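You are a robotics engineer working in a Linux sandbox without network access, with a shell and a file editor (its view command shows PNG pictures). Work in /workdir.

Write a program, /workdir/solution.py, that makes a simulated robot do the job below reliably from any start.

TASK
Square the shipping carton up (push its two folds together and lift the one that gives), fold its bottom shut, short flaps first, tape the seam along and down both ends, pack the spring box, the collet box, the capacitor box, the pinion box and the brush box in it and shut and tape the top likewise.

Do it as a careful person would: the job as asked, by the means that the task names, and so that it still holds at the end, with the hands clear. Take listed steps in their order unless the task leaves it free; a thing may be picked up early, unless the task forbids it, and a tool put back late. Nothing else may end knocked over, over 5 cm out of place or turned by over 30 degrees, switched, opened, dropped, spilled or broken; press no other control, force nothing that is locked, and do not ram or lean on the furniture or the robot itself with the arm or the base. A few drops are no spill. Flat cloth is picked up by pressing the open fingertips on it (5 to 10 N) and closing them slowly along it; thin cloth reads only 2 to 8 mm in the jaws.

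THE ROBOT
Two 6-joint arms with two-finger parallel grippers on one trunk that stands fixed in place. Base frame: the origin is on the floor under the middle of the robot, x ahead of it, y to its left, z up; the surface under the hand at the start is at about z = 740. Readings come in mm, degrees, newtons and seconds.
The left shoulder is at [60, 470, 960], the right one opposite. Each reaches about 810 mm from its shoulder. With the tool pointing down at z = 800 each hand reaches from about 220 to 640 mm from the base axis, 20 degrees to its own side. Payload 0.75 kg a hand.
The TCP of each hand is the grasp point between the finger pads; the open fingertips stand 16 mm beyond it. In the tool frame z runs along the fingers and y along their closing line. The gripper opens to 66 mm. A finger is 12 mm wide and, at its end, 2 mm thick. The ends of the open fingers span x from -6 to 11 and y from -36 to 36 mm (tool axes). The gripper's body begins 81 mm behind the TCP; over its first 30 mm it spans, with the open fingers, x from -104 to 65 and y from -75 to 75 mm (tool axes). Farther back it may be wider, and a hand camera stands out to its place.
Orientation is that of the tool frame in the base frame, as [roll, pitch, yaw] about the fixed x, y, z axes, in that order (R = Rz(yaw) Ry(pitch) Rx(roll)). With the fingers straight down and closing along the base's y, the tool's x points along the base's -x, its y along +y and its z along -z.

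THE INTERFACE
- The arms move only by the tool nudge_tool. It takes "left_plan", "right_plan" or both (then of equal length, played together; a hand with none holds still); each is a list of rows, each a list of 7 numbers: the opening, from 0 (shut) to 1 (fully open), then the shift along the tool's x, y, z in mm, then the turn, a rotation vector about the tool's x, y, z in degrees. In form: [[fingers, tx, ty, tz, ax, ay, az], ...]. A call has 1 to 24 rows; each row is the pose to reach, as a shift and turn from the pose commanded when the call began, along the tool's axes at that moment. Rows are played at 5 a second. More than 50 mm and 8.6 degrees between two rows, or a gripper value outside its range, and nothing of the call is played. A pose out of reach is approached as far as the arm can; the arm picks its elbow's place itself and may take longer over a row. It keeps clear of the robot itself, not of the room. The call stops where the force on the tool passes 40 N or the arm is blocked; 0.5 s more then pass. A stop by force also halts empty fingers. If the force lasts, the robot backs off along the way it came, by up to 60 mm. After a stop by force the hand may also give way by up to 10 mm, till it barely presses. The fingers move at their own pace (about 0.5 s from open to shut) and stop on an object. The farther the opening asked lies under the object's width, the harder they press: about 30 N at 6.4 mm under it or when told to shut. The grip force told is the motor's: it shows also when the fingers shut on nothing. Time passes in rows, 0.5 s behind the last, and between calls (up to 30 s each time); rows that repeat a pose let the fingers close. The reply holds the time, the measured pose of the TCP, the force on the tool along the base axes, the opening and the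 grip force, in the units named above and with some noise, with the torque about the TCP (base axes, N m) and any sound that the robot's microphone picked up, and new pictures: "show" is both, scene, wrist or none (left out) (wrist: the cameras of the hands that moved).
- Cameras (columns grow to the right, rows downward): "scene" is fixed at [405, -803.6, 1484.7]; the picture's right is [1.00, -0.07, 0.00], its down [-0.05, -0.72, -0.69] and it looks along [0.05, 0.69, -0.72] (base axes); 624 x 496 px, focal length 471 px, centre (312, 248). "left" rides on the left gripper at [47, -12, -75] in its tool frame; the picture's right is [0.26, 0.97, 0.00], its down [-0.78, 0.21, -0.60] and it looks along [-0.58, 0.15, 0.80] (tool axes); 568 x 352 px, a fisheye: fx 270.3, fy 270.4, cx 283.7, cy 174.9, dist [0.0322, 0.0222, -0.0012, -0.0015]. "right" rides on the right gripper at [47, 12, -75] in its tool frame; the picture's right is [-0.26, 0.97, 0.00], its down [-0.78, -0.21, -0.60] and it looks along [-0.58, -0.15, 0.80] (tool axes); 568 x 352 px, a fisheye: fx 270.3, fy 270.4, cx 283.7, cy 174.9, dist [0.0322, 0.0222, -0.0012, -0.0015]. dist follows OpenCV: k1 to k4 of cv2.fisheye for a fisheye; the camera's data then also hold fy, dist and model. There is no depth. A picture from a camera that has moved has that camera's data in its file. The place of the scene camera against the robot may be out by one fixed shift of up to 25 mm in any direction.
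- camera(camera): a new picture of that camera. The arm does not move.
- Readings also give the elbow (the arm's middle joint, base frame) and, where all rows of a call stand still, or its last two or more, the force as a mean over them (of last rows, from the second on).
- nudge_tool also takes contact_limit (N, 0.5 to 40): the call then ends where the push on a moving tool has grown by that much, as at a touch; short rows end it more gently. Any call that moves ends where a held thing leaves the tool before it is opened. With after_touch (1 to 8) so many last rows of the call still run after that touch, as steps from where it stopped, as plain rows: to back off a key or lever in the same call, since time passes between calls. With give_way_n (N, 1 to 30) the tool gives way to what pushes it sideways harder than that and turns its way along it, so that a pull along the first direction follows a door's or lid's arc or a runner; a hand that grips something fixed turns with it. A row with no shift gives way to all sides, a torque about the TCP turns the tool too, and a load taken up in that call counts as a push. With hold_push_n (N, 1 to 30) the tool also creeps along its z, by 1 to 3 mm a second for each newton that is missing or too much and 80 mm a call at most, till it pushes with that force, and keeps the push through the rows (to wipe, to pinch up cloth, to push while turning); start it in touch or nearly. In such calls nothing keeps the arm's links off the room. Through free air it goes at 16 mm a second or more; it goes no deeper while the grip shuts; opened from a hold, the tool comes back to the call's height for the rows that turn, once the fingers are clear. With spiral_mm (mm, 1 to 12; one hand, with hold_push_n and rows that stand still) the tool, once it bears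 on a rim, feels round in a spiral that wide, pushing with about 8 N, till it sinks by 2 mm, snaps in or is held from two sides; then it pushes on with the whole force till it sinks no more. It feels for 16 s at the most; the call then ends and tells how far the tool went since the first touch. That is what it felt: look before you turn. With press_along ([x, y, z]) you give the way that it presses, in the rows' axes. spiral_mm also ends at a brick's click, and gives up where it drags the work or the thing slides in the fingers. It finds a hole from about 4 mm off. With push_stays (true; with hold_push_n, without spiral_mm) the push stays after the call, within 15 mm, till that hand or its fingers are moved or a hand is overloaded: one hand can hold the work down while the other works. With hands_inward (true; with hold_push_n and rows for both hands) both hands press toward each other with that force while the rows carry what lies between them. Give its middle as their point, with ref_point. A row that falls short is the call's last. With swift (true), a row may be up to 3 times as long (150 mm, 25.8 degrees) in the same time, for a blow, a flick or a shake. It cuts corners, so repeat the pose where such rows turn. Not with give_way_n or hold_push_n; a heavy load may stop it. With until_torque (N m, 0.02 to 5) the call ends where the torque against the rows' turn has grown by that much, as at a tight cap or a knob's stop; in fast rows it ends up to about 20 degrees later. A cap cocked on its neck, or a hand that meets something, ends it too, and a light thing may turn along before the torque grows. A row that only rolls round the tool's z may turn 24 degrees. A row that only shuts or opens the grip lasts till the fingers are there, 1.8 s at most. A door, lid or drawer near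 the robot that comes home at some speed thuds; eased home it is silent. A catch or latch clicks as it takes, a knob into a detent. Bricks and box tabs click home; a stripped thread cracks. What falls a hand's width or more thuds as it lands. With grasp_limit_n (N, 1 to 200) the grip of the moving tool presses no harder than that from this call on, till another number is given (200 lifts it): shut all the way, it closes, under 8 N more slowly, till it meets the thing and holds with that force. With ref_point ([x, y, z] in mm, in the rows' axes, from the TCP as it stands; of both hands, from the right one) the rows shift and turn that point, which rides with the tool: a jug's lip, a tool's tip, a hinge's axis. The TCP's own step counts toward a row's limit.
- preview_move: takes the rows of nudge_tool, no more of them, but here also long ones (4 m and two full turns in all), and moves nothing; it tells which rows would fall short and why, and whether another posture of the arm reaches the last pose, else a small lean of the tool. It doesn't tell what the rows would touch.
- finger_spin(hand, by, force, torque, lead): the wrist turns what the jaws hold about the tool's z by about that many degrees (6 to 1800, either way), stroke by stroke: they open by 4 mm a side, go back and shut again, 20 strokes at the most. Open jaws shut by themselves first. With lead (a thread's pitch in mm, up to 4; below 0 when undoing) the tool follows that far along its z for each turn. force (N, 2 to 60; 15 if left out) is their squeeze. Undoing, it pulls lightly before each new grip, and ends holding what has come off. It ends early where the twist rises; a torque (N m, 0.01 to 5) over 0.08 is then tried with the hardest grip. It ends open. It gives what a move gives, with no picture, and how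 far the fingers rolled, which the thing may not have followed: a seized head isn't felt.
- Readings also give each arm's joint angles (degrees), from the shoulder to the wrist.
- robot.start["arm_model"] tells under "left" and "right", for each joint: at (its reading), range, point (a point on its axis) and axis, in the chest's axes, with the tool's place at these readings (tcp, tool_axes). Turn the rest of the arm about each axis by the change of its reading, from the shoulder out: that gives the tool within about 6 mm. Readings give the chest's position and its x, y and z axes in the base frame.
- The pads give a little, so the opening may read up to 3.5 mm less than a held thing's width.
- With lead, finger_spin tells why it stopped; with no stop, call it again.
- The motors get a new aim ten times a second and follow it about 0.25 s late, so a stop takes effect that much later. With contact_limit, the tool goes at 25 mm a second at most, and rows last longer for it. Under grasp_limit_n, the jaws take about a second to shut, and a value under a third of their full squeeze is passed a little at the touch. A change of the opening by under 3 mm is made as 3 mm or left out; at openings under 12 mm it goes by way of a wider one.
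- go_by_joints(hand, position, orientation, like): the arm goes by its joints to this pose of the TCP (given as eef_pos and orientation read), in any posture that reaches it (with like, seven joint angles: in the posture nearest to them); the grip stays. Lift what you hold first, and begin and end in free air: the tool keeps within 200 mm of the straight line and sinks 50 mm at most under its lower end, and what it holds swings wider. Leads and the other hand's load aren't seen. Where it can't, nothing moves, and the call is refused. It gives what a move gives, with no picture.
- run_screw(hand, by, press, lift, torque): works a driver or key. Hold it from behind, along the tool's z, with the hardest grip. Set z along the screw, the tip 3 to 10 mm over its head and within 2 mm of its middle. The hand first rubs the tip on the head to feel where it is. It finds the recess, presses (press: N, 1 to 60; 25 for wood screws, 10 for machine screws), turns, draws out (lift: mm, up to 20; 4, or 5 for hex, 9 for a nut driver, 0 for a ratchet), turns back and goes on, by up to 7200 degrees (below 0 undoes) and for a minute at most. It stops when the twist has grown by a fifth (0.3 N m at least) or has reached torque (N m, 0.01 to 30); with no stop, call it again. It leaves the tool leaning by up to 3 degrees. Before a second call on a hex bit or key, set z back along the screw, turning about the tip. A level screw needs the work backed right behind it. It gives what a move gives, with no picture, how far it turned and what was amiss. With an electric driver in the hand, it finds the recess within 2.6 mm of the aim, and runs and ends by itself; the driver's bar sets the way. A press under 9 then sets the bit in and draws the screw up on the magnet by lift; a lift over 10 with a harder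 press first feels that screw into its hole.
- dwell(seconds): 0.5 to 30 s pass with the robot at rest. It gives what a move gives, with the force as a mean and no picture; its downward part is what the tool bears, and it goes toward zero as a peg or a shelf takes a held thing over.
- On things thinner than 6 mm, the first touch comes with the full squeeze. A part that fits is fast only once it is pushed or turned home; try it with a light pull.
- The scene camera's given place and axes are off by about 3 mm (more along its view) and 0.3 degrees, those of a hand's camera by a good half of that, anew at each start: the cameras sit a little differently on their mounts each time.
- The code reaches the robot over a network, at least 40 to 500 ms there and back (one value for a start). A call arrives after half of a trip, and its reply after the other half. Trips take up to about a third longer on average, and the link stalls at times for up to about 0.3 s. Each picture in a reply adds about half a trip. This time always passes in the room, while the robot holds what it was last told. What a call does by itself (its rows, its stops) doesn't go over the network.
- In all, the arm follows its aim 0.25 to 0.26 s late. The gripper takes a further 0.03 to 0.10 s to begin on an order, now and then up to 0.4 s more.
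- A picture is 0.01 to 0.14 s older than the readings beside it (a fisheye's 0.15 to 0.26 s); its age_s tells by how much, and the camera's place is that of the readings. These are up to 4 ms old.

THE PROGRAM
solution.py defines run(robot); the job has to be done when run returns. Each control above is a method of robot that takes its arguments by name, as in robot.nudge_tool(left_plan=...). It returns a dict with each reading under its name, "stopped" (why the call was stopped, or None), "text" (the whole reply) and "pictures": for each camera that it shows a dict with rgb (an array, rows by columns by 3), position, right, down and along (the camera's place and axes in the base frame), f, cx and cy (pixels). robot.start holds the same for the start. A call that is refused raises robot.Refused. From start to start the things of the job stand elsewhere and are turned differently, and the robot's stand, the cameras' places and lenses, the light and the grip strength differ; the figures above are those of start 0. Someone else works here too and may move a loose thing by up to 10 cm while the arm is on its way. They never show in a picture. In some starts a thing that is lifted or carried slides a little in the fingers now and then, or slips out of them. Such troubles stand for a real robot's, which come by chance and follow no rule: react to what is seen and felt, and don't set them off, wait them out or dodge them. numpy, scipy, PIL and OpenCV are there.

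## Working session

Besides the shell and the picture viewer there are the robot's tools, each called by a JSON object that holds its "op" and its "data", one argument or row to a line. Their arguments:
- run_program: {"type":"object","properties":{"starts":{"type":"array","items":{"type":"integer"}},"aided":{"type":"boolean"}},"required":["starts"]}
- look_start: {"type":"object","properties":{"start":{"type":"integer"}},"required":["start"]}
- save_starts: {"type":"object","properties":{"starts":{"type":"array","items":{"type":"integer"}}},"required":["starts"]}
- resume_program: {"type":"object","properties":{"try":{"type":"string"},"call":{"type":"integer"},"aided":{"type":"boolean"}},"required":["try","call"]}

Start 0 reads:
clock: 0.0
left_eef_pos: [288.2, 27.4, 1059.2]
left_orientation: [178.8, -0.5, 179.8]
left_force: [0.1, 0.3, 0.2]
left_ft_torque: [0.02, -0.01, 0.0]
left_opening: 66.0
left_grasp_force: 0.1
left_joint angles: [62.8, 33.0, 0.0, 41.6, 0.0, 106.7, 62.5]
left_elbow: [157.9, 280.1, 1179.0]
right_eef_pos: [327.8, -259.9, 1074.2]
right_orientation: [-179.3, -0.9, -179.9]
right_force: [-0.2, 0.0, 0.8]
right_ft_torque: [-0.01, 0.06, 0.0]
right_opening: 66.0
right_grasp_force: 0.0
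right_joint angles: [38.1, -2.9, 0.0, 90.7, 0.0, 93.3, 38.0]
right_elbow: [95.0, -443.0, 1263.1]
chest position: [0.0, -0.0, 960.1]
chest axes: [[1.0, 0.0, 0.0], [0.0, 1.0, 0.0], [0.0, 0.0, 1.0]]
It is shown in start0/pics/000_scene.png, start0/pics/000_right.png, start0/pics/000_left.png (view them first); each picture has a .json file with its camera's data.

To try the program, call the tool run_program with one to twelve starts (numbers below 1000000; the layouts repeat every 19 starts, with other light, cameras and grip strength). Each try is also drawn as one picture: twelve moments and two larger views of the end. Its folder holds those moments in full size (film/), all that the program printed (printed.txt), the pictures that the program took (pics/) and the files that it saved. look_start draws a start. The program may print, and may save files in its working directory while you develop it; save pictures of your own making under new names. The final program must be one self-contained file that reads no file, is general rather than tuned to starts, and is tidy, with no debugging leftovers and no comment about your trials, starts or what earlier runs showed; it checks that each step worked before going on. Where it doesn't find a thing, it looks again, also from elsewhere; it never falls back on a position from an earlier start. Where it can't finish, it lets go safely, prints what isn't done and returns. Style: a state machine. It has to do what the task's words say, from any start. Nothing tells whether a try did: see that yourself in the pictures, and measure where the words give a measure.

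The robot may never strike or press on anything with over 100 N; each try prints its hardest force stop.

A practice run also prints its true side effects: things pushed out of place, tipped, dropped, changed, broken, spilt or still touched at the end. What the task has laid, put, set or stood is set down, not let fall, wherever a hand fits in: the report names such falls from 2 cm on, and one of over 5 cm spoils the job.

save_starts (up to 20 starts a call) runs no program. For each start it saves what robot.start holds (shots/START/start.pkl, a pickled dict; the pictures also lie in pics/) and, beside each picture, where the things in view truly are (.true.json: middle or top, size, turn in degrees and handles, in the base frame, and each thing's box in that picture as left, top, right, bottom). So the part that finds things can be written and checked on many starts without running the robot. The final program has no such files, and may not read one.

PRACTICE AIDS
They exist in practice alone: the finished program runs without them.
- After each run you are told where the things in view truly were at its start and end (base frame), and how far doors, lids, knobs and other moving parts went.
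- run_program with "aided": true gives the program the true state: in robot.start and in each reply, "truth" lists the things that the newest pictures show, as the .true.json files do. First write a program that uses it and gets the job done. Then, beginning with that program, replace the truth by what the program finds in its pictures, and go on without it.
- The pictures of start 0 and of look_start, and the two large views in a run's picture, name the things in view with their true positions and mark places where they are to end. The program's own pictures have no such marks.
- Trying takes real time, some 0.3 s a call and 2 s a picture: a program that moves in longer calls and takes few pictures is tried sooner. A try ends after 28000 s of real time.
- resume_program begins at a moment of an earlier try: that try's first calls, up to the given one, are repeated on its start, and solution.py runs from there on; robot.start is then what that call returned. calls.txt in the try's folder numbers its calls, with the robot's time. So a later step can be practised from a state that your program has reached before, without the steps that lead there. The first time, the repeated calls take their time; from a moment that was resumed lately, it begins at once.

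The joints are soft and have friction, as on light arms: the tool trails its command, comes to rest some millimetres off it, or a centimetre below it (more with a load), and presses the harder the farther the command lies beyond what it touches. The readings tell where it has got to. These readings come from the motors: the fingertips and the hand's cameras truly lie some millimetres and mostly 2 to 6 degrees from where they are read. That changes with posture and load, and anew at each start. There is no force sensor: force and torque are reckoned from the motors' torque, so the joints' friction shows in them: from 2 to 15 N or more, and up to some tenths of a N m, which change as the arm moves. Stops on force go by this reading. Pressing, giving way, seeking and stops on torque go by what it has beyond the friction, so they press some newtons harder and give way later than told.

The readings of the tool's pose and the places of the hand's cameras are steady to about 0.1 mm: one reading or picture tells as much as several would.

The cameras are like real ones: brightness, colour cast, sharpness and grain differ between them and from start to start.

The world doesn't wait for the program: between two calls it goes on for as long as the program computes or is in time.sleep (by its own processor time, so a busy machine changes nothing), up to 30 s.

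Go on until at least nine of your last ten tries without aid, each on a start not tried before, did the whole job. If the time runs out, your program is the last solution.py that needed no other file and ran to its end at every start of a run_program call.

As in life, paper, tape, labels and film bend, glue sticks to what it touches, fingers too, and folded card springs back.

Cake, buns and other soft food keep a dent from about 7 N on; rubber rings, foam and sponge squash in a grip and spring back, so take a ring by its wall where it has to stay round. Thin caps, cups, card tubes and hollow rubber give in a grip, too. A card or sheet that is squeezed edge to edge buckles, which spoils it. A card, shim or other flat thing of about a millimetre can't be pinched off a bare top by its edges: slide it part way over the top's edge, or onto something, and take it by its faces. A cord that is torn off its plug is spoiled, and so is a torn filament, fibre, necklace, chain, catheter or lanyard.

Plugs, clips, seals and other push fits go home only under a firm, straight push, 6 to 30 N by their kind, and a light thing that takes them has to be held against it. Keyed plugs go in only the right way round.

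```bash
cd /workdir && ls -laR . | head -50 && cat start0/pics/*.json | head -150; nproc; free -g; python3 -V; python3 -c "import cv2, scipy, numpy; print(cv2.__version__, scipy.__version__, numpy.__version__)"
```

```text
.:
total 16
drwxr-xr-x  4 agent agent 4096 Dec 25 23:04 .
drwxr-xr-x 22 root  root  4096 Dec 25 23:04 ..
drwxr-xr-x  2 agent agent 4096 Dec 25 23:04 pics
drwxr-xr-x  3 agent agent 4096 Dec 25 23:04 start0

./pics:
total 8
drwxr-xr-x 2 agent agent 4096 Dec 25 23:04 .
drwxr-xr-x 4 agent agent 4096 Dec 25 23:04 ..

./start0:
total 12
drwxr-xr-x 3 agent agent 4096 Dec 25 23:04 .
drwxr-xr-x 4 agent agent 4096 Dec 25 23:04 ..
drwxr-xr-x 2 agent agent 4096 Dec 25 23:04 pics

./start0/pics:
total 1024
drwxr-xr-x 2 agent agent   4096 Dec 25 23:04 .
drwxr-xr-x 3 agent agent   4096 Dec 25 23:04 ..
-rw-r--r-- 1 agent agent    272 Jan  1  1970 000_left.json
-rw-r--r-- 1 agent agent 285224 Jan  1  1970 000_left.png
-rw-r--r-- 1 agent agent    274 Jan  1  1970 000_right.json
-rw-r--r-- 1 agent agent 306812 Jan  1  1970 000_right.png
-rw-r--r-- 1 agent agent    197 Jan  1  1970 000_scene.json
-rw-r--r-- 1 agent agent 431232 Jan  1  1970 000_scene.png
{"position": [240.4, 13.6, 1135.1], "right": [-0.2533, 0.9671, 0.0223], "down": [0.7819, 0.1912, 0.5933], "along": [0.5696, 0.1677, -0.8046], "f": 270.3, "cx": 283.7, "cy": 174.9, "fy": 270.4, "dist": [0.0322, 0.0222, -0.0012, -0.0015], "model": "fisheye", "age_s": 0.242}{"position": [282.2, -246.1, 1150.7], "right": [0.2539, 0.9671, -0.0158], "down": [0.785, -0.1965, 0.5875], "along": [0.5651, -0.1615, -0.809], "f": 270.3, "cx": 283.7, "cy": 174.9, "fy": 270.4, "dist": [0.0322, 0.0222, -0.0012, -0.0015], "model": "fisheye", "age_s": 0.177}{"position": [405.0, -803.6, 1484.7], "right": [0.9976, -0.0686, 0.0], "down": [-0.0497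, -0.7228, -0.6893], "along": [0.0473, 0.6877, -0.7245], "f": 471.0, "cx": 312.0, "cy": 248.0, "age_s": 0.034}2
               total        used        free      shared  buff/cache   available
Mem:               3           0           3           0           0           3
Swap:              0           0           0
Python 3.13.15
4.12.0 1.16.1 2.3.5
```

View /workdir/start0/pics/000_scene.png

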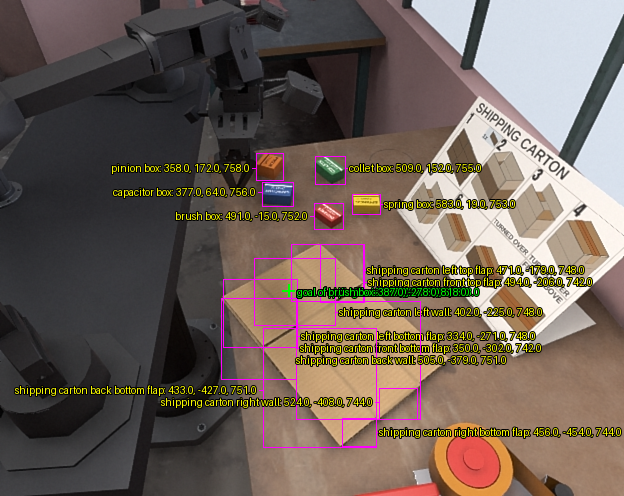

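View /workdir/start0/pics/000_right.png

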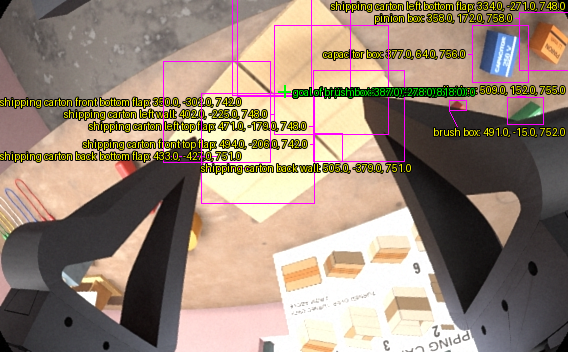

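View /workdir/start0/pics/000_left.png

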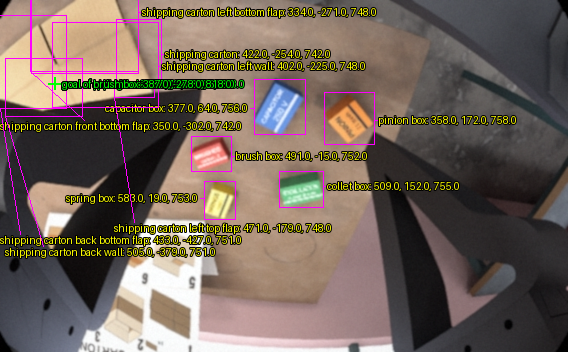

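{"op": "save_starts", "data": {
  "starts": [0,1,2,3,4,5,6,7,8,9,10,11,12,13,14,15,16,17,18]
}}

```text
shots/0: start.pkl, pics/000_scene.true.json, pics/000_right.true.json, pics/000_left.true.json
shots/1: start.pkl, pics/000_scene.true.json, pics/000_right.true.json, pics/000_left.true.json
shots/2: start.pkl, pics/000_scene.true.json, pics/000_right.true.json, pics/000_left.true.json
shots/3: start.pkl, pics/000_scene.true.json, pics/000_right.true.json, pics/000_left.true.json
shots/4: start.pkl, pics/000_scene.true.json, pics/000_right.true.json, pics/000_left.true.json
shots/5: start.pkl, pics/000_scene.true.json, pics/000_right.true.json, pics/000_left.true.json
shots/6: start.pkl, pics/000_scene.true.json, pics/000_right.true.json, pics/000_left.true.json
shots/7: start.pkl, pics/000_scene.true.json, pics/000_right.true.json, pics/000_left.true.json
shots/8: start.pkl, pics/000_scene.true.json, pics/000_right.true.json, pics/000_left.true.json
shots/9: start.pkl, pics/000_scene.true.json, pics/000_right.true.json, pics/000_left.true.json
shots/10: start.pkl, pics/000_scene.true.json, pics/000_right.true.json, pics/000_left.true.json
shots/11: start.pkl, pics/000_scene.true.json, pics/000_right.true.json, pics/000_left.true.json
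shots/12: start.pkl, pics/000_scene.true.json, pics/000_right.true.json, pics/000_left.true.json
shots/13: start.pkl, pics/000_scene.true.json, pics/000_right.true.json, pics/000_left.true.json
shots/14: start.pkl, pics/000_scene.true.json, pics/000_right.true.json, pics/000_left.true.json
shots/15: start.pkl, pics/000_scene.true.json, pics/000_right.true.json, pics/000_left.true.json
shots/16: start.pkl, pics/000_scene.true.json, pics/000_right.true.json, pics/000_left.true.json
shots/17: start.pkl, pics/000_scene.true.json, pics/000_right.true.json, pics/000_left.true.json
shots/18: start.pkl, pics/000_scene.true.json, pics/000_right.true.json, pics/000_left.true.json
```

```bash
cd /workdir && ls shots/0/pics; cat shots/0/pics/000_scene.true.json; echo; python3 -c "
import pickle
d=pickle.load(open('shots/0/start.pkl','rb'))
for k,v in d.items():
    if k!='pictures': print(k,':',v)
print({k:{a:(b if a!='rgb' else b.shape) for a,b in v.items()} for k,v in d['pictures'].items()})
"
```

```text
000_left.json
000_left.png
000_left.true.json
000_right.json
000_right.png
000_right.true.json
000_scene.json
000_scene.png
000_scene.true.json
{"time_s": 0.0, "things": [{"name": "shipping carton", "centre": [422.0, -254.0, 742.0], "size": [220.0, 96.0, 4.0], "yaw": -56.0, "tilt": 0, "foot_top_z": [740.0, 743.0]}, {"name": "spring box", "centre": [583.0, 19.0, 753.0], "size": [60.0, 40.0, 26.0], "yaw": 175.0, "tilt": 0, "foot_top_z": [740.0, 766.0], "box": [352, 194, 380, 214]}, {"name": "shipping carton inside", "top": [387.0, -278.0, 818.0], "size": [208.0, 138.0], "yaw": -56.0}, {"name": "collet box", "centre": [509.0, 152.0, 755.0], "size": [70.0, 42.0, 30.0], "yaw": 123.0, "tilt": 0, "foot_top_z": [740.0, 770.0], "box": [315, 156, 345, 184]}, {"name": "capacitor box", "centre":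 [377.0, 64.0, 756.0], "size": [66.0, 46.0, 32.0], "yaw": 170.0, "tilt": 0, "foot_top_z": [740.0, 772.0], "box": [262, 182, 293, 206]}, {"name": "pinion box", "centre": [358.0, 172.0, 758.0], "size": [50.0, 50.0, 36.0], "yaw": -117.0, "tilt": 0, "foot_top_z": [740.0, 776.0], "box": [256, 153, 283, 180]}, {"name": "brush box", "centre": [491.0, -15.0, 752.0], "size": [56.0, 36.0, 24.0], "yaw": 129.0, "tilt": 0, "foot_top_z": [740.0, 764.0], "box": [314, 203, 343, 229]}, {"name": "shipping carton left bottom flap", "centre": [334.0, -271.0, 748.0], "handles": [[322.0, -307.0, 749.0]], "moves": "turns", "axis": [0.55, -0.83, 0.03], "pivot": [365.0, -250.0, 748.0], "now": 0.0, "shut_open": [90.0, 0.0], "box": [223, 279, 297, 347]}, {"name": "shipping carton front bottom flap", "centre": [350.0, -302.0, 742.0], "handles": [[305.0, -289.0, 742.0]], "moves": "turns", "axis": [-0.55, 0.83, 0.0], "pivot": [382.0, -281.0, 742.0], "now": 0.0, "shut_open": [90.0, 0.0], "box": [221, 298, 296, 379]}, {"name": "shipping carton left wall", "centre": [402.0, -225.0, 748.0], "moves": "turns", "axis": [-0.83, -0.55, 0.0], "pivot": [444.0, -287.0, 749.0], "now": 2.0, "shut_open": [90.0, 0.0], "box": [254, 258, 335, 325]}, {"name": "shipping carton left top flap", "centre": [471.0, -179.0, 748.0], "handles": [[496.0, -163.0, 748.0]], "moves": "turns", "axis": [-0.55, 0.83, -0.03], "pivot": [439.0, -200.0, 748.0], "now": 0.0, "shut_open": [90.0, 0.0], "box": [291, 244, 363, 301]}, {"name": "shipping carton front top flap", "centre": [494.0, -206.0, 742.0], "handles": [[518.0, -190.0, 742.0]], "moves": "turns", "axis": [0.55, -0.83, 0.0], "pivot": [462.0, -228.0, 742.0], "now": 0.0, "shut_open": [90.0, 0.0], "box": [320, 244, 364, 302]}, {"name": "shipping carton back bottom flap", "centre": [433.0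, -427.0, 751.0], "handles": [[428.0, -473.0, 751.0]], "moves": "turns", "axis": [0.55, -0.83, 0.0], "pivot": [465.0, -406.0, 751.0], "now": 0.0, "shut_open": [90.0, 0.0], "box": [263, 328, 376, 447]}, {"name": "shipping carton back wall", "centre": [505.0, -379.0, 751.0], "moves": "turns", "axis": [-0.83, -0.55, 0.0], "pivot": [566.0, -471.0, 749.0], "now": 178.0, "shut_open": [90.0, 0.0], "box": [296, 301, 420, 419]}, {"name": "shipping carton right bottom flap", "centre": [456.0, -454.0, 744.0], "handles": [[418.0, -450.0, 744.0]], "moves": "turns", "axis": [-0.55, 0.83, -0.03], "pivot": [488.0, -433.0, 744.0], "now": -0.0, "shut_open": [90.0, 0.0], "box": [342, 418, 376, 446]}, {"name": "shipping carton right wall", "centre": [524.0, -408.0, 744.0], "moves": "turns", "axis": [-0.83, -0.55, 0.0], "pivot": [483.0, -346.0, 743.0], "now": 2.0, "shut_open": [90.0, 0.0], "box": [379, 388, 417, 419]}]}
stopped : None
text : clock: 0.0
left_eef_pos: [288.2, 27.4, 1059.2]
left_orientation: [178.8, -0.5, 179.8]
left_force: [0.1, 0.3, 0.2]
left_ft_torque: [0.02, -0.01, 0.0]
left_opening: 66.0
left_grasp_force: 0.1
left_joint angles: [62.8, 33.0, 0.0, 41.6, 0.0, 106.7, 62.5]
left_elbow: [157.9, 280.1, 1179.0]
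right_eef_pos: [327.8, -259.9, 1074.2]
right_orientation: [-179.3, -0.9, -179.9]
right_force: [-0.2, 0.0, 0.8]
right_ft_torque: [-0.01, 0.06, 0.0]
right_opening: 66.0
right_grasp_force: 0.0
right_joint angles: [38.1, -2.9, 0.0, 90.7, 0.0, 93.3, 38.0]
right_elbow: [95.0, -443.0, 1263.1]
chest position: [0.0, -0.0, 960.1]
chest axes: [[1.0, 0.0, 0.0], [0.0, 1.0, 0.0], [0.0, 0.0, 1.0]]
clock : 0.0
left_eef_pos : [288.2, 27.4, 1059.2]
left_orientation : [178.8, -0.5, 179.8]
left_force : [0.1, 0.3, 0.2]
left_ft_torque : [0.02, -0.01, 0.0]
left_opening : 66.0
left_grasp_force : 0.1
left_joint angles : [62.8, 33.0, 0.0, 41.6, 0.0, 106.7, 62.5]
left_elbow : [157.9, 280.1, 1179.0]
right_eef_pos : [327.8, -259.9, 1074.2]
right_orientation : [-179.3, -0.9, -179.9]
right_force : [-0.2, 0.0, 0.8]
right_ft_torque : [-0.01, 0.06, 0.0]
right_opening : 66.0
right_grasp_force : 0.0
right_joint angles : [38.1, -2.9, 0.0, 90.7, 0.0, 93.3, 38.0]
right_elbow : [95.0, -443.0, 1263.1]
chest position : [0.0, -0.0, 960.1]
chest axes : [[1.0, 0.0, 0.0], [0.0, 1.0, 0.0], [0.0, 0.0, 1.0]]
arm_model : {'left': {'at': [62.76, 32.98, 0.0, 41.62, -0.01, 106.7, 62.54], 'range': [[-175.0, 175.0], [-104.0, 70.0], [0.0, 0.0], [2.0, 178.0], [-175.0, 175.0], [-105.0, 126.0], [-175.0, 175.0]], 'point': [[60.0, 470.0, -48.1], [60.0, 470.0, 0.0], [60.0, 470.0, 0.0], [157.6, 280.4, 219.2], [245.9, 108.9, 272.3], [290.0, 23.2, 298.9], [288.9, 25.3, 194.2]], 'axis': [[0.0, 0.0, -1.0], [0.8891, 0.4577, 0.0], [0.0, 0.0, 0.0], [0.8891, 0.4577, 0.0], [-0.4412, 0.8572, -0.2655], [0.8891, 0.4577, 0.0002], [0.0102, -0.0203, 0.9997]], 'slides': [False, False, False, False, False, False, False], 'tcp': [288.0, 27.3, 99.2], 'tool_axes': [[-1.0, 0.003, 0.0094], [0.0032, 0.9998, 0.0202], [-0.0094, 0.0202, -0.9998]]}, 'right':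 {'at': [38.13, -2.88, 0.0, 90.7, 0.01, 93.33, 37.99], 'range': [[-175.0, 175.0], [-104.0, 70.0], [0.0, 0.0], [2.0, 178.0], [-175.0, 175.0], [-105.0, 126.0], [-175.0, 175.0]], 'point': [[60.0, -470.0, -48.0], [60.0, -470.0, 0.0], [60.0, -470.0, 0.0], [94.9, -442.6, 302.6], [252.1, -319.2, 310.2], [330.7, -257.5, 314.0], [329.0, -258.8, 209.3]], 'axis': [[0.0, 0.0, 1.0], [-0.6175, 0.7866, 0.0], [0.0, 0.0, 0.0], [-0.6175, 0.7866, 0.0], [0.786, 0.6171, 0.0381], [-0.6175, 0.7866, 0.0001], [-0.0158, -0.0123, -0.9998]], 'slides': [False, False, False, False, False, False, False], 'tcp': [327.6, -259.9, 114.3], 'tool_axes': [[-0.9999, -0.0017, 0.0151], [-0.0019, 0.9999, -0.0122], [-0.0151, -0.0123, -0.9998]]}}
{'scene': {'position': array([ 405. , -803.6, 1484.7]), 'right': array([ 0.9976, -0.0686,  0.    ]), 'down': array([-0.0497, -0.7228, -0.6893]), 'along': array([ 0.0473,  0.6877, -0.7245]), 'f': 471.0, 'cx': 312.0, 'cy': 248.0, 'age_s': 0.034, 'rgb': (496, 624, 3)}, 'right': {'position': array([ 282.2, -246.1, 1150.7]), 'right': array([ 0.2539,  0.9671, -0.0158]), 'down': array([ 0.785 , -0.1965,  0.5875]), 'along': array([ 0.5651, -0.1615, -0.809 ]), 'f': 270.3, 'cx': 283.7, 'cy': 174.9, 'fy': 270.4, 'dist': array([ 0.0322,  0.0222, -0.0012, -0.0015]), 'model': 'fisheye', 'age_s': 0.177, 'rgb': (352, 568, 3)}, 'left': {'position': array([ 240.4,   13.6, 1135.1]), 'right': array([-0.2533,  0.9671,  0.0223]), 'down': array([0.7819, 0.1912, 0.5933]), 'along': array([ 0.5696,  0.1677, -0.8046]), 'f': 270.3, 'cx': 283.7, 'cy': 174.9, 'fy': 270.4, 'dist': array([ 0.0322,  0.0222, -0.0012, -0.0015]), 'model': 'fisheye', 'age_s': 0.242, 'rgb': (352, 568, 3)}}
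```

```bash
cd /workdir && mkdir -p view && python3 -c "
from PIL import Image
ims=[Image.open(f'shots/{i}/pics/000_scene.png') for i in range(19)]
for k in range(0,19,6):
    M=Image.new('RGB',(624*3,496*2))
    for j,im in enumerate(ims[k:k+6]):
        M.paste(im,((j%3)*624,(j//3)*496))
    M.save(f'view/m{k}.png')
Image.open('shots/0/pics/000_scene.png').resize((1872,1488),Image.LANCZOS).save('view/s0.png')
"
```

```text
(no output)
```

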